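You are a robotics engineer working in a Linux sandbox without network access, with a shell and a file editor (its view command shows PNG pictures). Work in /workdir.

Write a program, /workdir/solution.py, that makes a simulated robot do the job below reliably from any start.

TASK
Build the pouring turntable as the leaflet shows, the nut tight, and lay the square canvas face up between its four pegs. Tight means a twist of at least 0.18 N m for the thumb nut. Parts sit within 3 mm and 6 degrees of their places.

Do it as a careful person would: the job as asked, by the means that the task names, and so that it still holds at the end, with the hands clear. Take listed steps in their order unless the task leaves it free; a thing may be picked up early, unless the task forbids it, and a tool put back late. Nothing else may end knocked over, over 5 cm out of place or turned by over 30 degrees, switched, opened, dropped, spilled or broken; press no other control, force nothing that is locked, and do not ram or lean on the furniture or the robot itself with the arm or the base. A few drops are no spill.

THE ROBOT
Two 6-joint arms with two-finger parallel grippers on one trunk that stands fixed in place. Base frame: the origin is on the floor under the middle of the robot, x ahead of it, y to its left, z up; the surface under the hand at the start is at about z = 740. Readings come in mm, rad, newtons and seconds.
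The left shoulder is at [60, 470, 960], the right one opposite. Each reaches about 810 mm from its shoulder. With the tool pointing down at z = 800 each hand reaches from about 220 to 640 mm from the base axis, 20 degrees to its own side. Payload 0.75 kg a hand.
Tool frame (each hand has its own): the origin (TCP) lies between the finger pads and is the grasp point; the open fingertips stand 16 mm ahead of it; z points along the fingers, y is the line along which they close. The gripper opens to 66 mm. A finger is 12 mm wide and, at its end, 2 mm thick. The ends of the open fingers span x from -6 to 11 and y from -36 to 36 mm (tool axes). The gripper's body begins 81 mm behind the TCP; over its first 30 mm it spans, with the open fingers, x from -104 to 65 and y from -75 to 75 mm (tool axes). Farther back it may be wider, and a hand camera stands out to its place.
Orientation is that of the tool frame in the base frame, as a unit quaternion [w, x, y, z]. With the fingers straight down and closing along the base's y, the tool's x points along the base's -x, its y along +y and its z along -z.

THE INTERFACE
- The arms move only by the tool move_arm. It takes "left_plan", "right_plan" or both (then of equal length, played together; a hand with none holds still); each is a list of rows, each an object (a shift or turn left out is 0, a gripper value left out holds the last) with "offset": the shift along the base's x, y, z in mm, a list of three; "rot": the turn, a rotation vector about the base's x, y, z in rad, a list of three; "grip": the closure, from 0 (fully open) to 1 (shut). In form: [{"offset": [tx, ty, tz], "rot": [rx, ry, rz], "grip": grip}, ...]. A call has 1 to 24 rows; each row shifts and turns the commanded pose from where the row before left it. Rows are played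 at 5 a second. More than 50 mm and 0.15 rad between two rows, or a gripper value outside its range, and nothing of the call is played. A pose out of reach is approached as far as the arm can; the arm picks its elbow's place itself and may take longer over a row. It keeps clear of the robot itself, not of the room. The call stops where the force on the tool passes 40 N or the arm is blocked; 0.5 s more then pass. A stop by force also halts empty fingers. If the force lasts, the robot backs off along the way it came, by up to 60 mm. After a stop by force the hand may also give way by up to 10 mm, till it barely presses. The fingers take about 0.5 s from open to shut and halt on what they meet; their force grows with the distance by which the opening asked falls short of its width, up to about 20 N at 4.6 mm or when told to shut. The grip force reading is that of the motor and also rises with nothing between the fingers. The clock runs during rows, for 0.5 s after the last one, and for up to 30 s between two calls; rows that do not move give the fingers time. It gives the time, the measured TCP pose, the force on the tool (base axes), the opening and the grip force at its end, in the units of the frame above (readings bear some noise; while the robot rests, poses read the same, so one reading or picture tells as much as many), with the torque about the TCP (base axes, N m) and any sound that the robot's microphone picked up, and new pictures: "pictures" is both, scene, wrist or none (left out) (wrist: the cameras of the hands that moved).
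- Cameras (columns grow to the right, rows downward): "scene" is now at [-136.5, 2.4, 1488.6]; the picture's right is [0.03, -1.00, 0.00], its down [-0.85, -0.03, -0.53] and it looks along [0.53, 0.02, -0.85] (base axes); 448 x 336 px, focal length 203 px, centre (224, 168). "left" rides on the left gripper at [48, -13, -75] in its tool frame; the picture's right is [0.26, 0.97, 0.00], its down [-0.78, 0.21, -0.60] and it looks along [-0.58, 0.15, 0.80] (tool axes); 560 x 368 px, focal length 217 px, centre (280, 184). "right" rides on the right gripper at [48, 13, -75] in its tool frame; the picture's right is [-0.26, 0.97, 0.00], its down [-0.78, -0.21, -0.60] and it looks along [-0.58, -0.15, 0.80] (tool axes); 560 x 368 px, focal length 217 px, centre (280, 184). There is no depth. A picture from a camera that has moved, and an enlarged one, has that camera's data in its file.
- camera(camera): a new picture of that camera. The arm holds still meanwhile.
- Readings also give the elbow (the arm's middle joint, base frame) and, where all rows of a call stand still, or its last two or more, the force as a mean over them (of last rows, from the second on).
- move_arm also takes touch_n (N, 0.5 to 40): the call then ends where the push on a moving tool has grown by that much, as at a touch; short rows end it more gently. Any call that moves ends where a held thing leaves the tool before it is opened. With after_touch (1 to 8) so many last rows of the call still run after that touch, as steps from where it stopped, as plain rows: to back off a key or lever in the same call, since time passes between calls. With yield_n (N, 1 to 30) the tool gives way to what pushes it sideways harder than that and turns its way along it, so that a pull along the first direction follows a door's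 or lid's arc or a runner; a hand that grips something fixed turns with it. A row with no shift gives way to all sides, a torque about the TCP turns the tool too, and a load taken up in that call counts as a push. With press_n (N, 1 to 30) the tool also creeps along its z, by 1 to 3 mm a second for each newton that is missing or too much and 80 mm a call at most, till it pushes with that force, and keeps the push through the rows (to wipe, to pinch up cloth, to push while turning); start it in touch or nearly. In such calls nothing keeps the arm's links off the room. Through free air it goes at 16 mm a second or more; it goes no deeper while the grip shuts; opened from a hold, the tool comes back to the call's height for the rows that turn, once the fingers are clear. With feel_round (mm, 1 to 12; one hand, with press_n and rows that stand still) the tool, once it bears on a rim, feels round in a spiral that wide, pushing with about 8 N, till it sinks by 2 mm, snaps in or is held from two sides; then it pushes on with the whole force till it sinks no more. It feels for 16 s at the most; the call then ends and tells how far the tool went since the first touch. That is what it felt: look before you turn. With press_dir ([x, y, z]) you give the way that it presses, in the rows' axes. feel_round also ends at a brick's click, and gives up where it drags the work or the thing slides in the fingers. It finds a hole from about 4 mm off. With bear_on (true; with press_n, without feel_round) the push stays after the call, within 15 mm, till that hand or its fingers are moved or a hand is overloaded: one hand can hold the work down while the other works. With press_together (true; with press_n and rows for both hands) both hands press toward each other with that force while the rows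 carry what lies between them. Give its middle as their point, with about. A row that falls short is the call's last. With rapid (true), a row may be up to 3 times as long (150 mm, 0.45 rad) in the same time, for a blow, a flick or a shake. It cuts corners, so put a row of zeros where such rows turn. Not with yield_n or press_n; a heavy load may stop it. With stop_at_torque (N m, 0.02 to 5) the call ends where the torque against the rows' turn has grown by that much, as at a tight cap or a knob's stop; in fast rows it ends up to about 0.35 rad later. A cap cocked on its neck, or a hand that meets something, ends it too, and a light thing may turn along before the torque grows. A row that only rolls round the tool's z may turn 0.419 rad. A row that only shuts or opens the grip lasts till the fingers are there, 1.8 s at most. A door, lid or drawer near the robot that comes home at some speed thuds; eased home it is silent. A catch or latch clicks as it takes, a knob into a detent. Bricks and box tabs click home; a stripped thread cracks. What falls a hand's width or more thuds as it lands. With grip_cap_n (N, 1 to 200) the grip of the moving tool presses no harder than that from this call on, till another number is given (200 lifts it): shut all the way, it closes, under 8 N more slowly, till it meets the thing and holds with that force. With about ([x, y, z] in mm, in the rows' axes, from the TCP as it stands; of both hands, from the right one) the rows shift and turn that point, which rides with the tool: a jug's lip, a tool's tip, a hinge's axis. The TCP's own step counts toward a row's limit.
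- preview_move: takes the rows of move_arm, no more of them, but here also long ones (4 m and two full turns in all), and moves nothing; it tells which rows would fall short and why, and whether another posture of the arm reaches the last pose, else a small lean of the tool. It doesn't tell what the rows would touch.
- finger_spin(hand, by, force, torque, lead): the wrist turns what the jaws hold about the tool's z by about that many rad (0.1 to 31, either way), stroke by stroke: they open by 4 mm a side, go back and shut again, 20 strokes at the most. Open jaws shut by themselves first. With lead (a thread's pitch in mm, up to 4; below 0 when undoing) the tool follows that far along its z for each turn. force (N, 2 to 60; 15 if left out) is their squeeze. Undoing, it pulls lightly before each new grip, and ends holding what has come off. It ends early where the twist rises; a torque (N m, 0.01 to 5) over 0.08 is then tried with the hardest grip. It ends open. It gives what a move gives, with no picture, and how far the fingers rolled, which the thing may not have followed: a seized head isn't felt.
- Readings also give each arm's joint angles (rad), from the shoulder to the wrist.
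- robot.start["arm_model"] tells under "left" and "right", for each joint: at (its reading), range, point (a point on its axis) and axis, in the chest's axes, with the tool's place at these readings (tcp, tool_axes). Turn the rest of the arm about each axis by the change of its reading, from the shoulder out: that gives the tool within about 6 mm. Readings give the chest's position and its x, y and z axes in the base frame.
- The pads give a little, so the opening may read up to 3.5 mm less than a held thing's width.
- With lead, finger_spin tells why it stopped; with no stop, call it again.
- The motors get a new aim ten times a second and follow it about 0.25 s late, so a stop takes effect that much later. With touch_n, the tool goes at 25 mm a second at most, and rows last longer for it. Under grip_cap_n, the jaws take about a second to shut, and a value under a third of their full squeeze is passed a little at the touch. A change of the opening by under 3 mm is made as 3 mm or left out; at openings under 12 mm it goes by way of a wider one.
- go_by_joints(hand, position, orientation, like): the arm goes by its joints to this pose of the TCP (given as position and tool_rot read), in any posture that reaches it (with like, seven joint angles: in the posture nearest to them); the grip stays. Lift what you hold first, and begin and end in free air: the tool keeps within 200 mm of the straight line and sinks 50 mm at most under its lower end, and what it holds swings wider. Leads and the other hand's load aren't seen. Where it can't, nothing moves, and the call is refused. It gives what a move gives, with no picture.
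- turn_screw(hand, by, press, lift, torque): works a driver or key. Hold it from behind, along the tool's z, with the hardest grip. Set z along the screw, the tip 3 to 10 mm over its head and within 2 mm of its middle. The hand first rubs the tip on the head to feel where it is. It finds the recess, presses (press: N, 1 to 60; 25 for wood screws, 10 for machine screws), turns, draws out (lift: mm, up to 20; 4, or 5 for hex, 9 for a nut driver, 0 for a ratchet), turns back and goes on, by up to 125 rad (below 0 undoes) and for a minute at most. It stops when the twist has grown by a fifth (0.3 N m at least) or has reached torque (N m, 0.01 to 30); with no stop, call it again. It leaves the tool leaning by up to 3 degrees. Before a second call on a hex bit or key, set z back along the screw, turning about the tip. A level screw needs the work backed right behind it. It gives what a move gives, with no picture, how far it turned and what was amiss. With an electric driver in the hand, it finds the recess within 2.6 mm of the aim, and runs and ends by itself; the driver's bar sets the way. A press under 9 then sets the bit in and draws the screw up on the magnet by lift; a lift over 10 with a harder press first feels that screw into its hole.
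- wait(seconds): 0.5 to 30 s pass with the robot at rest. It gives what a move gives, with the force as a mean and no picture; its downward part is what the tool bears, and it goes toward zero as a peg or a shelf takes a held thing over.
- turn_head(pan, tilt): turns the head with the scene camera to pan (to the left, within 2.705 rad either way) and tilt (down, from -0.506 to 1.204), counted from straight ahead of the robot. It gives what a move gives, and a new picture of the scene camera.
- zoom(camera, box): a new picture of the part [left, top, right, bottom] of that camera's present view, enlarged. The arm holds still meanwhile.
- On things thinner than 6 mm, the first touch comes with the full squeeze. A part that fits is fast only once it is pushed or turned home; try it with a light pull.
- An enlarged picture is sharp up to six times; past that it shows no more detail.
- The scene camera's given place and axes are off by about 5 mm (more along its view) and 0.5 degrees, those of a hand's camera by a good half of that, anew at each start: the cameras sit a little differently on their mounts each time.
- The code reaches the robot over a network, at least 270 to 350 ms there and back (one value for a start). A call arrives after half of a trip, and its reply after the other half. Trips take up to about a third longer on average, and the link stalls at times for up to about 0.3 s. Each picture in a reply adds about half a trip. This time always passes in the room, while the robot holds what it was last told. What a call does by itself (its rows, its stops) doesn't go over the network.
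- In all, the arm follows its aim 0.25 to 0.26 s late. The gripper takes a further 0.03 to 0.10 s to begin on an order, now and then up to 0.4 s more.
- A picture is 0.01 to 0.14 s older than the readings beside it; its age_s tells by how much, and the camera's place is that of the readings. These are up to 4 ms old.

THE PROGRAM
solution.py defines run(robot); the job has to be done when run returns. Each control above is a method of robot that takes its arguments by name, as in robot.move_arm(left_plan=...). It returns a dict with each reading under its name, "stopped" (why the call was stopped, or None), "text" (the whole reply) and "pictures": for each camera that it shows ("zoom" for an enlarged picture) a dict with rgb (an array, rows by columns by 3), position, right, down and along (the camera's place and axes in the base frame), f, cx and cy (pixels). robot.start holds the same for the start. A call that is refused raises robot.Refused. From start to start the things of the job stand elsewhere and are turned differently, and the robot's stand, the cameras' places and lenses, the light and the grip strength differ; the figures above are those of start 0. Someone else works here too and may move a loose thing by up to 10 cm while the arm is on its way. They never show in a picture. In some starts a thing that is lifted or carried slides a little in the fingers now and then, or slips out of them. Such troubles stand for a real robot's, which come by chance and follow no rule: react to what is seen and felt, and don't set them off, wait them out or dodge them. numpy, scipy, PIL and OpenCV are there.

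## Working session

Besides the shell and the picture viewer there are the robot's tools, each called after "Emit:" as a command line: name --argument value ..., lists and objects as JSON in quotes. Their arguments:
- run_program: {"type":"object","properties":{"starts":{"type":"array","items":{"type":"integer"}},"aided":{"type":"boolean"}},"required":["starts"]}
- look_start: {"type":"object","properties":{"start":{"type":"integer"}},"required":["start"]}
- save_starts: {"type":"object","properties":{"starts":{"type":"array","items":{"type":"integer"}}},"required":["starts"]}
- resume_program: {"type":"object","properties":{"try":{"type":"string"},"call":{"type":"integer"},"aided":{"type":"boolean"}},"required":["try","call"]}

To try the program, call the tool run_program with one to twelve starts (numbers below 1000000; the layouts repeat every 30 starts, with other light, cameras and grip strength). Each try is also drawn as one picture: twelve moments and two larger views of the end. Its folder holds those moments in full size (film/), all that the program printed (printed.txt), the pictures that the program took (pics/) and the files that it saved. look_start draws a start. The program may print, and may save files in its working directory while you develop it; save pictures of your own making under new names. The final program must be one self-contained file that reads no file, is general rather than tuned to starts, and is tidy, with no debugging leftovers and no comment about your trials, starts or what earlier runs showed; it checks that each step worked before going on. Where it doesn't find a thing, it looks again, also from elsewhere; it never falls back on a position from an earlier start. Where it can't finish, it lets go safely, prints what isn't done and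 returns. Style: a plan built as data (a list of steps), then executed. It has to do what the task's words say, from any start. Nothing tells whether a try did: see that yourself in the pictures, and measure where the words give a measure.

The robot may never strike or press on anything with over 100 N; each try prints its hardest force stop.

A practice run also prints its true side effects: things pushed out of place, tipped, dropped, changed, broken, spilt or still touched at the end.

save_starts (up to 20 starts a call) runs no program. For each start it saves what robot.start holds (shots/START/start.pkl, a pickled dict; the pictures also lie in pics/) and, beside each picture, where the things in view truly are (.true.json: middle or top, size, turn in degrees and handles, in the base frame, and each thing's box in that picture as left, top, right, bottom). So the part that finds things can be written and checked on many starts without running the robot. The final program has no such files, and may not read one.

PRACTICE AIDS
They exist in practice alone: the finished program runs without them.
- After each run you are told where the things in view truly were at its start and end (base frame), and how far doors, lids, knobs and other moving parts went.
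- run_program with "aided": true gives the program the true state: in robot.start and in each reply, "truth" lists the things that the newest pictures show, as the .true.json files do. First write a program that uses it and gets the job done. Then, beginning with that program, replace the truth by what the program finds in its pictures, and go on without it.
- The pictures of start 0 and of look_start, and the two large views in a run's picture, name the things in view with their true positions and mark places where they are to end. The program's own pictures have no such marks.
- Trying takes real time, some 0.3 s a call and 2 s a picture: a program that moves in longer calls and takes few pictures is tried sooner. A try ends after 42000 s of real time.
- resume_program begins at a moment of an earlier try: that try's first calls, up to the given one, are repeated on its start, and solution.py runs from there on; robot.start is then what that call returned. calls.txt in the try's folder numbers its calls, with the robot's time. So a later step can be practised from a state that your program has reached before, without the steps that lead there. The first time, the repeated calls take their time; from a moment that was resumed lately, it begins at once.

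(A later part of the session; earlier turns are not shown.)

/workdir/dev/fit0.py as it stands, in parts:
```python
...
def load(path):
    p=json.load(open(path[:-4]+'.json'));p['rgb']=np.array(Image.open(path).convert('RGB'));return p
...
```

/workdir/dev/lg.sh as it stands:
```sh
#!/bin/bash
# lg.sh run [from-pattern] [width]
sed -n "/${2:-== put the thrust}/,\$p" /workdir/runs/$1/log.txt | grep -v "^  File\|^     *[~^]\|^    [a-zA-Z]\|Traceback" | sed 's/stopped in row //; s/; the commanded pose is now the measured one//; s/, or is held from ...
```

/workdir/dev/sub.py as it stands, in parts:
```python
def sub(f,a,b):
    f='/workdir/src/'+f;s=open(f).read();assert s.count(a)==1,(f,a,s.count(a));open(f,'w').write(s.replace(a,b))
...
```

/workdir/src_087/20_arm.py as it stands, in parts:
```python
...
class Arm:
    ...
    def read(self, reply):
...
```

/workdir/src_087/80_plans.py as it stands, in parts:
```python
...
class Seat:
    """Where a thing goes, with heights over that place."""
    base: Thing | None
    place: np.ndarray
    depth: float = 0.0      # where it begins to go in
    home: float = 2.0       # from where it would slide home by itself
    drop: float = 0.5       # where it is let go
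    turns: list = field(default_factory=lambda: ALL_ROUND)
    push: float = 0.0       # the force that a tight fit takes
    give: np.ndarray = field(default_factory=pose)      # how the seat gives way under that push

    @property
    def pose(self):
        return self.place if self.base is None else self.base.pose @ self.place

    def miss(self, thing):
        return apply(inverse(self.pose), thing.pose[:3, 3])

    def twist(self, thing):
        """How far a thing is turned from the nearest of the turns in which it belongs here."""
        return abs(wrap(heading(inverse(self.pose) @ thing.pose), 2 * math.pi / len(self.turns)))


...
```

```bash
cd /workdir && dev/lg.sh 087_start141 "== put the pink arm" 200 | sed '/== put the washer/q' | head -60; dev/lg.sh 087_start121 "== put the blue arm" 200 | sed '/== put the pink/q' | head -40; dev/lg.sh 087_start123 "== set the thumb" 200 | sed '/== screw/q' | head -40;
```

```text
== put the pink arm across it pink arm
move pink arm right 1.21 lean 0.15
   slid pink arm 100 [0.05 0.07 0.08] (-2.3,-52.2,-0.3)
#207 pic44 right: foot 0.67/2.0(-3.4,4.3,-0.3), *pink arm! 0.08/0.8(10.9,-53.1,0.0)
   slid pink arm 100 [0.07 0.05 0.08] (-3.6,-77.2,-0.5)
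#208 pic45 right: *pink arm! 0.07/0.8(15.8,-76.1,0.0)
   slid pink arm 100 [0.06 0.06 0.06] (-4.3,-99.0,-0.1)
  merit 0.7 tilt 0
  discover pink arm [ 319. -240.  740.] (3.8,-18.7,-0.2) (0, 0):0.70
!! TROUBLE the pink arm is not where it should be
== recover
#216 pic49 scene: foot 0.73/0.9(-3.0,4.5,-0.1)
#216 pic49 scene: foot 0.71/1.0(-2.7,4.7,-0.1)
   slid pink arm -100 [0.01 0.06 0.03] (4.0,-18.3,-0.2)
#216 pic49 scene: pink arm! 0.61/1.3
== put the pink arm across it pink arm
move pink arm right 1.29 lean 0.15
   slid pink arm 100 [0.04 0.08 0.09] (-1.2,-15.8,-0.3)
#218 pic50 right: foot 0.61/1.7(-2.5,4.6,-0.0), *pink arm! 0.10/1.3(4.3,-18.8,-0.2)
   slid pink arm 100 [0.04 0.06 0.08] (-1.2,-15.9,-0.3)
#219 pic51 right: *pink arm! 0.03/1.7(4.3,-18.8,-0.2)
  merit 0.69 tilt 0
  discover pink arm [ 314. -216.  740.] (-0.6,5.0,-0.1) (0, 0):0.69
!! TROUBLE the pink arm is not where it should be
== recover
#229 pic55 scene: foot 0.74/0.8(-2.3,4.7,0.1)
#229 pic55 scene: foot 0.72/1.0(-2.2,4.8,0.1)
#229 pic55 scene: 
== put the pink arm across it pink arm
move pink arm right 1.4 lean 0.15
#232 pic56 right: *pink arm 0.78/1.4(-0.3,5.0,-0.0)
#235 pic57 right: *pink arm 0.76/1.6(-0.3,4.8,-0.1)
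   left [ 0.71 -0.23  1.08]
   slid pink arm -100 [0.05 0.01 0.02] (-2.0,5.2,2.1)
#246 pic58 right: *foot 0.67/0.2(-2.1,4.9,0.1), *blue arm 0.77/3.0(-1.9,4.7,0.1), *pink arm 0.75/1.2(-1.9,4.7,-0.0)
#250 pic59 right: *foot 0.72/0.9(-2.2,4.9,0.1), *blue arm 0.78/3.0(-1.9,4.8,0.2), *pink arm 0.76/0.5(-1.9,4.4,-0.3)
   lower 1 | 13.9 e0.7 F1 | 13.8 e1.4 F3
#258 STOPPED 1 (right hand): it sank and bears again
   felt [ 0.35 -0.62  0.15]
   lower 1
#260 pic60 right: *foot 0.75/1.2(-2.2,4.9,0.1), *blue arm 0.78/2.3(-1.2,5.7,0.1), *pink arm 0.77/1.0(-1.2,5.1,0.3)
   miss [ 0.36 -0.21  1.18]
#264 pic61 right: *foot 0.64/0.8(-2.2,4.9,0.1), *blue arm 0.75/3.0(-1.3,5.4,0.1)
#265 pic62 right: foot 0.60/0.8(-2.2,4.8,0.0), *pink arm 0.79/0.5(-1.4,4.7,0.3)
   gauge pink arm [0.79 0.79 0.79 0.78 0.44 0.43] [ 0.16 -0.15 -0.05] (-1.5,5.2,-0.0)
== put the washer on the stud washer
== put the blue arm on the stud blue arm
move blue arm right 1.42 lean 0.3
   slid blue arm 100 [0.11 0.   0.  ] (-3.1,87.6,-0.1)
   slid blue arm 100 [0.12 0.03 0.01] (-2.5,82.4,-0.2)
   slid blue arm 100 [0.11 0.   0.  ] (-3.1,87.6,-0.1)
#107 pic27 right: *blue arm! 0.36/1.7(-3.7,87.7,-0.1)
#108 pic28 right: *blue arm! 0.28/2.7(-3.6,90.7,-0.1)
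  merit 0.6 tilt 0
  discover blue arm [ 323. -450.  740.] (-0.9,22.6,0.0) (0, 0):0.60
!! TROUBLE the blue arm is not where it should be
== recover
#117 pic32 scene: foot 0.69/0.3(1.3,-1.9,0.2)
#117 pic32 scene: foot 0.73/0.9(1.4,-1.9,0.2)
#117 pic32 scene: foot 0.71/0.8(1.4,-1.8,0.2)
== put the blue arm on the stud blue arm
#120 pic33 right: 
   slid blue arm -100 [0.21 0.19 0.15] (-2.7,101.8,-0.0)
   slid blue arm -100 [0.08 0.04 0.01] (-1.8,-2.1,17.7)
   slid blue arm -100 [0.05 0.02 0.04] (-3.5,-15.9,30.7)
   slid blue arm 100 [0.21 0.19 0.17] (-2.5,101.8,-0.1)
   slid blue arm -100 [0.17 0.19 0.21] (-2.6,102.0,-0.0)
   slid blue arm -100 [0.22 0.26 0.3 ] (-2.3,99.1,-0.0)
   slid blue arm 100 [0.01 0.06 0.03] (-3.1,-15.8,29.8)
   slid blue arm 100 [0.25 0.26 0.23] (-2.2,98.9,-0.1)
   slid blue arm -100 [0.3  0.26 0.25] (-2.2,98.9,-0.1)
  merit 0.78 tilt 0
  discover blue arm [ 324. -475.  740.] (0.3,-2.4,0.1) (0, 0):0.78 (0, 1):0.39
move blue arm right 1.64 lean 0.45
#124 pic35 right: *blue arm 0.81/1.0(-0.1,-2.2,0.0)
#127 pic36 right: *blue arm 0.74/0.8(-0.2,-2.1,0.0)
   left [-0.49 -0.42  0.05]
#136 pic37 right: *foot 0.80/0.9(1.1,-2.2,0.2), *hub! 0.00/0.0(0.2,-2.2,0.6), *blue arm 0.81/1.8(1.8,-2.7,-0.4)
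#138 pic38 right: *foot 0.82/1.3(1.1,-2.1,0.2), *hub! 0.00/0.0(0.1,-2.1,0.6), *blue arm 0.83/0.6(1.2,-2.9,-0.2)
   lower 3 | 22.5 e1.9 F0 | 21.9 e1.4 F3 | 21.8 e2.2 F6
#147 STOPPED 1 (right hand): it sank and bears again
   felt [-0.99 -2.01 -0.87]
   lower 3
#149 pic39 right: *foot 0.86/0.7(1.1,-2.2,0.2), *hub 0.59/1.6(0.2,-1.4,-0.4), *blue arm 0.84/0.3(1.3,-2.2,-0.4)
   miss [-0.59 -1.56 -0.44]
#153 pic40 right: *foot 0.81/1.0(1.1,-2.3,0.2), *hub 0.67/0.7(0.3,-2.4,0.6)
== set the thumb nut on the stud nut
move nut right 2.16 lean 0.0
#290 pic58 right: *nut 0.67/0.6(-4.3,1.6,0.4)
#295 pic59 right: *nut 0.61/0.8(-4.2,1.6,0.4)
   left [-0.53 -0.33 -0.82]
#304 pic60 right: *foot 0.63/1.0(-5.5,1.8,0.4), *hub 0.52/1.4(-5.8,1.7,0.7), *nut 0.53/1.0(-5.0,1.5,-0.2)
#308 pic61 right: *foot 0.67/0.6(-5.6,1.8,0.4), *hub! 0.00/0.0(-5.9,1.7,0.7), *nut 0.57/0.9(-5.7,1.5,0.1)
   lower 2 | 5.4 e1.2 F-0 | 0.3 e1.0 F-2 | 0.2 e1.5 F-1 | 0.6 e0.3 F-0 | 0.6 e0.4 F0 | 0.6 e1.5 F2 | 0.2 e1.4 F8
#320 pic62 right: *foot 0.66/1.1(-5.6,1.9,0.4), *hub! 0.00/0.0(-6.0,2.0,-0.3), *nut 0.64/0.9(-5.7,1.2,-0.5)
   miss [ 1.03  0.12 -0.18]
#324 pic63 right: *foot 0.66/0.7(-5.7,1.8,0.4), *hub! 0.00/0.0(-5.3,1.8,0.7)
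#325 pic64 right: blue arm 0.68/3.2, foot 0.69/1.0(-5.7,1.7,0.4), washer! 0.26/1.5, *nut! 0.25/1.3(-4.8,0.3,-2.7)
   gauge nut [0. 0. 0.] NONE nut:[309, 45, 835] y105 t34
!! TROUBLE the nut does not stay on the stud
== recover
#335 pic68 scene: foot 0.69/0.9(-5.5,1.9,0.4)
#335 pic68 scene: foot 0.66/1.3(-5.2,1.7,0.4), hub! 0.24/0.4
#335 pic68 scene: 
  merit 0.53 tilt 0
  discover nut [308.  46. 823.] (-1.5,1.5,-6.4) (83, 0):0.53
== set the thumb nut on the stud nut
#338 pic69 left: *foot 0.77/0.6(-5.1,1.7,0.4), *hub 0.76/0.4(-4.2,1.7,0.8)
#339 pic70 left: foot 0.74/0.4(-5.1,1.7,0.4), *nut! 0.29/0.7(-5.0,1.6,2.1)
   gauge nut [0. 0. 0.] NONE nut:[309, 45, 835] y105 t34
  merit 0.5 tilt 29
  discover nut [304.  43. 830.] (-3.9,1.2,-0.1) (83, 0):0.20! (83, 1):0.50
#341 pic71 left: foot 0.78/0.6(-5.1,1.6,0.4)
  merit 0.77 tilt 29
  discover nut [304.  43. 830.] (-4.1,1.4,-0.6) (83, 0):0.51 (83, 1):0.77 (83, 2):0.35!
move nut left 0.21 lean 0.0
#345 pic73 left: *nut 0.84/0.9(-4.2,1.3,-0.3)
#349 pic74 left: hub! 0.32/0.4, *nut 0.86/0.6(-4.3,1.2,-0.1)
   left [-0.07  0.05 -0.64]
#355 pic75 left: blue arm 0.82/3.3, *foot 0.81/0.3(-5.2,1.7,0.4), *hub 0.46/0.8(-4.3,1.8,0.8), *nut 0.62/2.6(-4.7,2.5,1.2)
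#357 pic76 left: *foot 0.81/0.3(-5.2,1.7,0.4), *hub! 0.00/0.0(-4.3,1.8,0.8), *nut 0.57/0.3(-4.7,2.5,1.5)
   lower 2 | 3.0 e1.0 F2 | 1.2 e0.9 F5 | 1.1 e1.3 F8
#364 pic77 left: blue arm 0.81/3.5, *foot 0.73/1.6(-5.1,1.6,0.4), *hub! 0.00/0.0(-5.0,2.6,-0.2), *nut 0.73/1.5(-4.8,2.3,0.4)
   miss [-0.68 -0.22  0.65]
#368 pic78 left: *foot 0.79/0.9(-5.0,1.7,0.4), *hub! 0.00/0.0(-3.7,1.8,0.8)
#369 pic79 left: blue arm 0.74/3.0, *nut 0.55/0.7(-4.4,1.8,0.1)
```

```bash
cd /workdir && ls dev; for f in dev/ex1[0-9].py dev/ex2*.py; do echo "--- $f"; head -5 $f | cut -c1-160; done; cat dev/rec.py
```

```text
base.py
build.sh
calls.py
ckpt.py
cmdint.py
colours.pkl
cone.py
cone2.py
ds_005_start0.pkl
e1.py
e2.py
e3.py
e4.py
e5.py
e6.py
ex1.py
ex10.py
ex11.py
ex12.py
ex13.py
ex14.py
ex2.py
ex20.py
ex21.py
ex3.py
ex4.py
ex5.py
ex6.py
ex7.py
ex8.py
ex9.py
fake.py
final.py
fit0.py
inhand.py
lg.sh
lint.py
main.py
mc.py
mkckpt.py
mont.py
n1.py
n2.py
n3.py
n4.py
off.py
pegs.py
probe.py
rec.py
replay.py
roll.py
rows.pkl
show7.py
show7b.py
show7c.py
show7d.py
sub.py
sum.sh
t1.pkl
t1.py
t10.py
t11.py
t12.py
t13.py
t14.py
t15.py
t16.py
t17.py
t18.py
t19.py
t2.py
t20.py
t21.py
t22.py
t23.py
t24.py
t25.py
t26.py
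t27.py
t3.py
t4.py
t5.py
t6.py
t7.py
t8.py
t9.py
truth.py
v1.py
v2.py
v3.py
Joint readings quantised 0.1 de--- dev/ex10.py
def run(robot):
    import traceback
    robot=Rec(robot);t0=_time.process_time()
    try:
        B=Builder(robot);b=B.bench;b.survey()
--- dev/ex11.py
def run(robot):
    robot=Rec(robot);rng=np.random.default_rng(0)
    w=World();H={s:Hand(w,robot,s) for s in SIDES}
    for h in H.values(): h.follow([h.joints_for(tool_pose((330,450*h.sign,970)))])
    for side,p,lean in (('left',(465,104),-.2),('right',(523,-56),-.45),('right',(340,-200),0)):
--- dev/ex12.py
def run(robot):
    import traceback
    robot=Rec(robot);t0=_time.process_time()
    try:
        B=Builder(robot);b=B.bench;b.survey()
--- dev/ex13.py
def run(robot):
    robot=Rec(robot)
    w=World();H={s:Hand(w,robot,s) for s in SIDES}
    for h in H.values(): h.follow([h.joints_for(tool_pose((330,450*h.sign,970)))])
    h=H['right'];T=tool_pose((400,-50,850),h.bearing_of(shift(400,-50)),-0.15)
--- dev/ex14.py

def tr(*names):
    t=REC.truth
    if isinstance(t,dict): t=t.get('things',[])
    return ' '.join(f"{NAMES.get(x['name'])}:{np.round(x['centre'],1)} y{x['yaw']:.0f}" for x in t if NAMES.get(x['name']) in names)
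--- dev/ex2.py
def run(robot):
    b=B(robot)
    b.goto('left',[300,350,1000],DOWN)
    h='right'
    b.goto(h,[420,-100,880],DOWN)
--- dev/ex20.py

def _washer_inserts(B):
    rng = np.random.default_rng(int(B.bench["foot"].pose[0, 3]))
    step = PLAN[0]; seat = step.seat_on(B.bench)
    hand = B.take("washer", seat)
--- dev/ex21.py

def _washer_hangs(B):
    rng = np.random.default_rng(SEED)
    step = PLAN[0]; seat = step.seat_on(B.bench); washer = B.bench["washer"]
    for n in range(ROUNDS):

# ---- development recorder
import pickle as _pickle, time as _time
np.set_printoptions(linewidth=200,suppress=True,precision=2)
LOG=[]
def dlog(*a): LOG.append(' '.join(str(x) for x in a))
NAMES={'spindle foot':'foot','square blank canvas':'canvas','blue cross arm':'blue arm','pink cross arm':'pink arm','peg block':'peg block','washer board':'washer board','turntable hub':'hub','thrust bearing':'bearing','canvas peg':'peg','steel washer':'washer','thumb nut':'nut','canvas stand block':'stand'}
class Rec:
    def __init__(s,robot):
        s._r=robot; s.start=robot.start; s.Refused=robot.Refused; s.log=[('start',{},robot.start)]; s.truth=[]; s.pics=0
        global REC; REC=s
    def __getattr__(s,name):
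        def f(**kw):
            r=getattr(s._r,name)(**kw)
            if r.get('pictures'): s.truth=r.get('truth') or []; s.pics+=1
            s.log.append((name,kw,{k:(v if k!='pictures' else {c:{a:b for a,b in p.items() if a!='rgb'} for c,p in v.items()}) for k,v in r.items()}))
            if r.get('stopped'): dlog(f'#{len(s.log)-1} STOPPED',r['stopped'])
            return r
        return f
    def save(s):
        _pickle.dump(s.log,open('log.pkl','wb'));open('log.txt','w').write('\n'.join(LOG)+'\n')
def _err(th):
    tr=REC.truth
    if isinstance(tr,dict): tr=tr.get('things',[])
    c=apply(th.pose,[0,0,th.shape.height/2])
    d=[c-np.array(t['centre']) for t in tr if NAMES.get(t['name'])==th.name]
    if not d: return ''
    return '(%.1f,%.1f,%.1f)'%tuple(min(d,key=np.linalg.norm))
_study=Bench.study
def study(self,view,wanted=()):
    m=_study(self,view,wanted)
    dlog(f'#{len(REC.log)-1} pic{REC.pics} {view.camera.name}:',', '.join(f"{'*' if t in wanted else ''}{t.name}{'' if x else '!'} {x.score:.2f}/{x.surprise:.1f}{_err(t) if t in wanted or t.name=='foot' else ''}" for t,x in m.items() if t in wanted or (x.seen and (not x or x.surprise>3 or t.name=='foot'))))
    if OVERLAY: overlay(self.world,view,f'ov{REC.pics:03d}.jpg')
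    return m
Bench.study=study
_discover=Bench.discover
def discover(self,views,thing,*a):
    _discover(self,views,thing,*a)
    dlog('  discover',thing.name,thing.pose[:3,3].round() if thing.known else None,_err(thing) if thing.known else '')
Bench.discover=discover
OVERLAY=True
def overlay(w,view,file):
    im=view.rgb.astype(np.uint8).copy()
    for t in w.things:
        if not t.known or not t.shape.edges: continue
        P,T,seen=w.outline(view,t)
        if len(P)<2: continue
        u,n,_,_=w.linearise(view,inverse(view.camera.pose)@t.pose,P,T);d,ww=view.nearest_edges(u,n,1.2)
        for a,b in zip(u,ww): cv2.circle(im,(int(round(a[0])),int(round(a[1]))),0,(0,255,0) if b>.25 else (255,0,0),-1)
    cv2.imwrite(file,im[...,::-1],[cv2.IMWRITE_JPEG_QUALITY,95,cv2.IMWRITE_JPEG_SAMPLING_FACTOR,cv2.IMWRITE_JPEG_SAMPLING_FACTOR_444])
def tr(*names):
    t=REC.truth
    if isinstance(t,dict): t=t.get('things',[])
    return ' '.join(f"{NAMES.get(x['name'])}:{[round(c) for c in x['centre']]} y{x['yaw']:.0f} t{x.get('tilt',0)}" for x in t if NAMES.get(x['name']) in names)
HYPO=[]
_discover2=Bench.discover
def discover2(self,views,thing,*a):
    HYPO.clear();_discover2(self,views,thing,*a)
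    if thing.shape.rests:
        groups={}
        for n,m,g,l,z,T in HYPO:
            if T is not None:
                k=(round(z-TABLE),0 if l else round(tilt(T)/0.75))
                if m>groups.get(k,(0,))[0]: groups[k]=(m,g,T)
        LOG[-1]+=' '+' '.join(f'{k}:{m:.2f}{"" if g else "!"}' for k,(m,g,T) in groups.items())
Bench.discover=discover2
```

```bash
cd /workdir && cat src/10_geometry.py | sed -n 1,129p; cat src/40_vision.py
```

```text
"""Builds the pouring turntable and lays the canvas between its pegs.

Lengths are in mm, angles in rad. A pose is a 4x4 matrix; a twist is (shift, turn).
One Kalman filter holds the arms' and cameras' calibration together with the poses of
all things; it is fed by fitting edge models of the things to the pictures.
"""
import contextlib
import itertools
import math
from dataclasses import dataclass, field, replace

import cv2
import numpy as np

TABLE = 740.0       # the height of the table
WALL = -635.0       # the hands keep to the left of this
SIDES = ("left", "right")
UP = np.array([0, 0, 1.0])


class Trouble(Exception):
    """A step did not work out."""


# ---------------------------------------------------------------- geometry

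def rotation(vector):
    return cv2.Rodrigues(np.asarray(vector, float))[0]


def rotation_vector(R):
    w = np.array([R[2, 1] - R[1, 2], R[0, 2] - R[2, 0], R[1, 0] - R[0, 1]]) / 2
    sine, cosine = np.linalg.norm(w), (np.trace(R) - 1) / 2
    if sine < 1e-6:
        return w if cosine > 0 else cv2.Rodrigues(R.copy())[0].ravel()
    return w / sine * math.atan2(sine, cosine)


def pose(R=None, t=(0, 0, 0)):
    T = np.eye(4)
    if R is not None:
        T[:3, :3] = R
    T[:3, 3] = t
    return T


def shift(x=0.0, y=0.0, z=0.0):
    return pose(t=(x, y, z))


def turn_x(a):
    c, s = math.cos(a), math.sin(a)
    return np.array([[1, 0, 0, 0], [0, c, -s, 0], [0, s, c, 0], [0, 0, 0, 1]])


def turn_y(a):
    c, s = math.cos(a), math.sin(a)
    return np.array([[c, 0, s, 0], [0, 1, 0, 0], [-s, 0, c, 0], [0, 0, 0, 1]])


def turn_z(a):
    c, s = math.cos(a), math.sin(a)
    return np.array([[c, -s, 0, 0], [s, c, 0, 0], [0, 0, 1, 0], [0, 0, 0, 1]])


def inverse(T):
    return pose(T[:3, :3].T, -T[:3, :3].T @ T[:3, 3])


def from_twist(x):
    return pose(rotation(x[3:]), x[:3])


def to_twist(T):
    return np.r_[T[:3, 3], rotation_vector(T[:3, :3])]


def step_between(A, B):
    """The shift and the turn, in base axes, that take pose A to pose B."""
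    return np.r_[B[:3, 3] - A[:3, 3], rotation_vector(B[:3, :3] @ A[:3, :3].T)]


def stepped(T, step):
    return pose(rotation(step[3:]) @ T[:3, :3], T[:3, 3] + step[:3])


def adjoint(T):
    """Maps a twist in the frame T to the same motion in the frame that T is given in."""
    R, (x, y, z) = T[:3, :3], T[:3, 3]
    A = np.zeros((6, 6))
    A[:3, :3] = A[3:, 3:] = R
    A[:3, 3:] = np.array([[0, -z, y], [z, 0, -x], [-y, x, 0]]) @ R
    return A


def apply(T, points):
    return np.asarray(points, float) @ T[:3, :3].T + T[:3, 3]


def from_quaternion(q):
    w, x, y, z = np.asarray(q, float) / np.linalg.norm(q)
    return np.array([[1 - 2 * (y * y + z * z), 2 * (x * y - w * z), 2 * (x * z + w * y)],
                     [2 * (x * y + w * z), 1 - 2 * (x * x + z * z), 2 * (y * z - w * x)],
                     [2 * (x * z - w * y), 2 * (y * z + w * x), 1 - 2 * (x * x + y * y)]])


def heading(T):
    return math.atan2(T[1, 0], T[0, 0])


def tilt(T):
    return math.acos(max(-1.0, min(1.0, T[2, 2])))


def wrap(angle, period=2 * math.pi):
    return (angle + period / 2) % period - period / 2


def backed_off(T, distance=55):
    """A pose of the tool, drawn back on the level against the way that it points."""
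    return pose(t=-distance * T[:3, 2] * (1, 1, 0) / math.hypot(*T[:2, 2])) @ T


def apart(a, b):
    """Distance between two points or poses, seen from above."""
    a, b = (p[:2, 3] if np.ndim(p) == 2 else np.asarray(p[:2]) for p in (a, b))
    return float(np.linalg.norm(a - b))


# ---------------------------------------------------------------- pictures

def camera_pose(picture):
    u, _, v = np.linalg.svd(np.array([picture["right"], picture["down"], picture["along"]], float).T)
    return pose(u @ v, picture["position"])


METALS = ("grey", "brass")     # they mirror, so their colour may fail


def shows_colour(rgb, colour, strict):
    """Which of these colours, scaled so that the table is (140, 95, 65), belong to a class."""
    r, g, b = np.moveaxis(np.log(np.maximum(rgb, 2)), -1, 0)
    red, warm, light = r - g, g - b, np.log(np.maximum(rgb.mean(-1), 2) / 100)
    wide = 0.17 if strict else 0.23
    neutral, golden = (np.abs(red - 0.05) < wide) & (np.abs(warm) < wide), warm - red > 0.45
    bright = light - 2.5 * (red - 0.35)
    return {"dark": lambda: (neutral | (light < -1)) & (light < (-0.25 if strict else 0.5)),
            "grey": lambda: neutral & (light > (-0.3 if strict else -1.0)),
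            "white": lambda: neutral & (light > (0.3 if strict else 0.0)),
            "blue": lambda: red + warm < -0.4,
            "pink": lambda: red - warm > 0.5,
            "yellow": lambda: golden & (warm > np.where(bright > 0, 0.95, 2.05)) if strict else golden,
            "brass": lambda: golden & (bright < 0.1) if strict else warm - red > 0.2,
            "table": lambda: (np.abs(red - 0.39) < wide) & (np.abs(warm - 0.38) < wide) & (light > -0.35),
            "wood": lambda: (warm - red > (0.12 if strict else 0.06)) & (red > 0.1)}[colour]()


class View:
    """A picture together with the frame of the camera that took it."""

    def __init__(self, picture, camera):
        self.camera, self.rgb = camera, np.asarray(picture["rgb"], np.float32)
        self.focal, self.centre = picture["f"], np.array([picture["cx"], picture["cy"]]) - 0.5
        self.size = np.array(self.rgb.shape[1::-1])
        self.smooth = cv2.GaussianBlur(self.rgb, (0, 0), 0.8)
        self.cache, self.gains = {}, np.ones(3)

    def project(self, points):
        """Pixels of points that are given in the camera's frame."""
        return self.centre + self.focal * points[:, :2] / np.maximum(points[:, 2:], 1.0)

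    def shows(self, points, border=4):
        pixels = self.project(points)
        return (points[:, 2] > 20) & (pixels > border).all(1) & (pixels < self.size - 1 - border).all(1)

    def is_near(self, T):
        return np.linalg.norm(T[:3, 3] - self.camera.pose[:3, 3]) < 215

    def colours(self, points):
        """The colours at points of the base frame, which must be in the picture."""
        x, y = np.rint(self.project(apply(inverse(self.camera.pose), points))).astype(int).T
        return self.smooth[y, x] * self.gains

    def yellow_spots(self, near):
        """The middles of the yellow patches of a peg's size on the table round this pose."""
        x, y = np.mgrid[-150:150, -150:150] + near[:2, 3, None, None]
        points = np.c_[x.ravel(), y.ravel(), np.full(x.size, TABLE + 14)]
        yellow = self.shows(apply(inverse(self.camera.pose), points))
        yellow[yellow] = shows_colour(self.colours(points[yellow]), "yellow", True)
        _, _, stats, middles = cv2.connectedComponentsWithStats(yellow.reshape(x.shape).astype(np.uint8))
        return [middle[::-1] + (x[0, 0], y[0, 0]) for middle, area in zip(middles, stats[:, 4]) if 250 < area < 2500]

    def table_front(self):
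        """How far ahead the table begins."""
        x, y = np.mgrid[190:320:2, -400:401:50]
        bare = shows_colour(self.colours(np.c_[x.ravel(), y.ravel(), np.full(x.size, TABLE)]), "table", False)
        return x[(bare.reshape(x.shape).mean(1) > 0.4).argmax(), 0]

    def slopes(self, blur):
        if blur not in self.cache:
            image = cv2.GaussianBlur(self.rgb, (0, 0), blur) * blur / 8
            gx, gy = cv2.Sobel(image, -1, 1, 0), cv2.Sobel(image, -1, 0, 1)
            self.cache[blur] = np.dstack([(gx * gx).sum(2), (gx * gy).sum(2), (gy * gy).sum(2)])
        return self.cache[blur]

    def edge_support(self, pixels, normals, blur):
        """How well each set of pixels lies on edges that run across the normals."""
        x, y = np.moveaxis(np.clip(np.rint(pixels), 0, self.size - 1).astype(int), -1, 0)
        g = self.slopes(blur)[y, x]
        across = (g * np.c_[normals[:, 0] ** 2, 2 * normals.prod(1), normals[:, 1] ** 2]).sum(-1)
        along = g[..., 0] + g[..., 2] - across
        strength = np.maximum(np.sqrt(np.abs(across)) - np.sqrt(np.abs(along)), 0)
        return (strength / (strength + 6)).mean(-1)

    def nearest_edges(self, pixels, normals, spread):
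        """The distance along each normal to the likeliest edge, and its weight."""
        steps = np.arange(-int(3 * spread + 3), int(3 * spread + 3) + 0.1, 0.5)
        tangents = np.c_[normals[:, 1], -normals[:, 0]]
        profile = 0
        for aside in (-1.5, 0, 1.5):
            at = ((pixels + aside * tangents)[:, None] + steps[:, None] * normals[:, None]).astype(np.float32)
            profile = profile + cv2.remap(self.smooth, at[..., 0], at[..., 1], cv2.INTER_LINEAR,
                                          borderMode=cv2.BORDER_REPLICATE) / 3
        slope = np.linalg.norm(profile[:, 2:] - profile[:, :-2], axis=2)
        a, b, c = slope[:, :-2], slope[:, 1:-1], slope[:, 2:]
        peak = (b >= a) & (b > c) & (b > 2)
        distance = steps[2:-2] + 0.25 * (a - c) / np.minimum(a - 2 * b + c, -1e-6) * peak
        weight = peak * b / (b + 6) * np.exp(-0.5 * (distance / spread) ** 2)
        best = np.arange(len(pixels)), weight.argmax(1)
        return distance[best], weight[best]
```

```bash
cd /workdir && python3 - <<'E'
import glob,pickle,re
for d in sorted(glob.glob('runs/0[3-8]*_start*')):
    try: log=pickle.load(open(d+'/log.pkl','rb'))
    except Exception: 
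        try:
            for l in open(d+'/printed.txt'):
                if 'left the tool' in l: print(d,l[:110].strip())
        except Exception: pass
        continue
    for i,(n,k,r) in enumerate(log):
        if r.get('stopped') and 'left the tool' in r['stopped']:
            side='left' if 'left_plan' in k else 'right'
            gap=log[i-1][2].get(side+'_finger_gap')
            out=''
            for _,_,rr in log[i:i+14]:
                t=rr.get('truth')
                if t and rr.get('pictures'):
                    t=t.get('things',t) if isinstance(t,dict) else t
                    out=[(a['name'][:4],[round(c) for c in a['centre']],a['yaw'],a.get('tilt')) for a in t if 'arm' in a['name']];break
            print(d[5:],i,r['stopped'][11:17],len(k[side+'_plan']),'gap',gap,[round(x) for x in r[side+'_position']],out if gap and 28<gap<31 else '')
E
```

```text
030_start3 40 row 5  5 gap 33.5 [589, 182, 791] 
033_start4 257 row 4  14 gap 24.4 [476, -175, 883] 
033_start4 277 row 5  5 gap 24.4 [480, -173, 803] 
034_start4 584 row 19 19 gap 26.1 [310, 36, 845] 
034_start4 603 row 10 24 gap 26.1 [283, 30, 845] 
034_start4 620 row 17 24 gap 26.1 [288, 50, 844] 
038_start0 624 row 9  24 gap 26.3 [391, -8, 849] 
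038_start0 640 row 11 24 gap 26.3 [418, 14, 849] 
038_start1 528 row 17 24 gap 24.5 [341, -12, 852] 
038_start1 622 row 11 24 gap 26.2 [338, -26, 850] 
038_start1 688 row 7  24 gap 24.5 [344, -36, 850] 
038_start2 572 row 8  24 gap 24.2 [277, 38, 852] 
038_start2 580 row 10 24 gap 26.0 [304, 58, 854] 
038_start5 508 row 12 24 gap 25.8 [311, 40, 848] 
040_start2 35 row 1  1 gap 0.0 [307, 59, 844] 
040_start2 55 row 3  3 gap 22.6 [296, 54, 843] 
041_start2 77 row 3  3 gap 26.0 [307, 61, 844] 
041_start2 95 row 2  2 gap None [289, 54, 848] 
042_start9 237 row 5  5 gap 24.4 [546, -204, 802] 
042_start9 261 row 5  16 gap 24.4 [536, -182, 884] 
047_start18 178 row 18 24 gap 29.5 [328, -54, 897] [('blue', [371, 12, 816], 26.0, 0), ('pink', [310, -55, 757], -172.0, 12)]
051_start39 175 row 4  18 gap 29.5 [261, -172, 886] [('blue', [309, 31, 816], 26.0, 0), ('pink', [264, -170, 747], -94.0, 0)]
051_start39 196 row 12 24 gap 29.5 [285, -103, 894] [('blue', [309, 31, 816], 26.0, 0), ('pink', [315, -139, 747], -130.0, 180)]
051_start40 151 row 22 22 gap 29.6 [358, -16, 884] [('blue', [392, -103, 747], -156.0, 0), ('pink', [297, -256, 747], -86.0, 0)]
051_start43 74 row 5  5 gap 46.1 [287, 130, 801] 
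060_start75 290 row 5  5 gap 25.9 [353, -114, 790] 
067_start21 167 row 5  5 gap 29.5 [400, -134, 795] [('blue', [400, -148, 747], 93.0, 0), ('pink', [332, -302, 747], -91.0, 0)]
runs/068_start101 Trying to put the hub on the spindle: the left hand was stopped: stopped in row 4 (left hand): the held thing
runs/068_start101 Trying to put the blue arm on the stud: the right hand was stopped: stopped in row 5 (right hand): the held th
runs/068_start105 Trying to put the blue arm on the stud: the right hand was stopped: stopped in row 6 (right hand): the held th
runs/068_start105 Trying to put the pink arm across it: the right hand was stopped: stopped in row 5 (right hand): the held thin
runs/068_start107 Trying to put the thrust bearing on the spindle: the left hand was stopped: stopped in row 4 (left hand): the
runs/068_start107 Trying to put the blue arm on the stud: the right hand was stopped: stopped in row 5 (right hand): the held th
runs/068_start107 Trying to put the blue arm on the stud: the right hand was stopped: stopped in row 2 (right hand): the held th
runs/068_start107 Trying to set the thumb nut on the stud: the right hand was stopped: stopped in row 5 (right hand): the held t
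087_start128 125 row 6  24 gap 29.4 [285, -190, 890] [('blue', [271, -208, 747], -85.0, 0), ('pink', [196, -180, 747], -90.0, 0)]
087_start128 151 row 12 24 gap 29.4 [316, -112, 894] [('blue', [282, -143, 769], -48.0, 142), ('pink', [195, -181, 747], -90.0, 0)]
087_start140 112 row 6  16 gap 48.0 [538, 56, 850] 
087_start140 598 row 5  5 gap 21.0 [471, 3, 794] 
```

```bash
cd /workdir && cat dev/sub.py && python3 - <<'E'
exec(open('/workdir/dev/sub.py').read())
# --- washer leeway, peg slack, leaning press-down
sub('80_plans','''    drop: float = 0.5       # where it is let go
''','''    drop: float = 0.5       # where it is let go
    leeway: float = 0.0     # how far above home it may be let go, well centred, if it gets no lower
    slack: float = 2.0      # up to where it counts as right down
''')
E
grep -n "def sub" -A8 dev/sub.py | head -20; git -C /workdir status 2>/dev/null | head -2
```

```text
def sub(f,a,b):
    f='/workdir/src/'+f;s=open(f).read();assert s.count(a)==1,(f,a,s.count(a));open(f,'w').write(s.replace(a,b))
def between(f,a,b,new):
    f='/workdir/src/'+f;s=open(f).read();i=s.index(a);j=s.index(b,i) if b else len(s);open(f,'w').write(s[:i]+new+s[j:])
1:def sub(f,a,b):
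2-    f='/workdir/src/'+f;s=open(f).read();assert s.count(a)==1,(f,a,s.count(a));open(f,'w').write(s.replace(a,b))
3-def between(f,a,b,new):
4-    f='/workdir/src/'+f;s=open(f).read();i=s.index(a);j=s.index(b,i) if b else len(s);open(f,'w').write(s[:i]+new+s[j:])Traceback (most recent call last):
  File "<stdin>", line 3, in <module>
  File "<string>", line 2, in sub
FileNotFoundError: [Errno 2] No such file or directory: '/workdir/src/80_plans'
```

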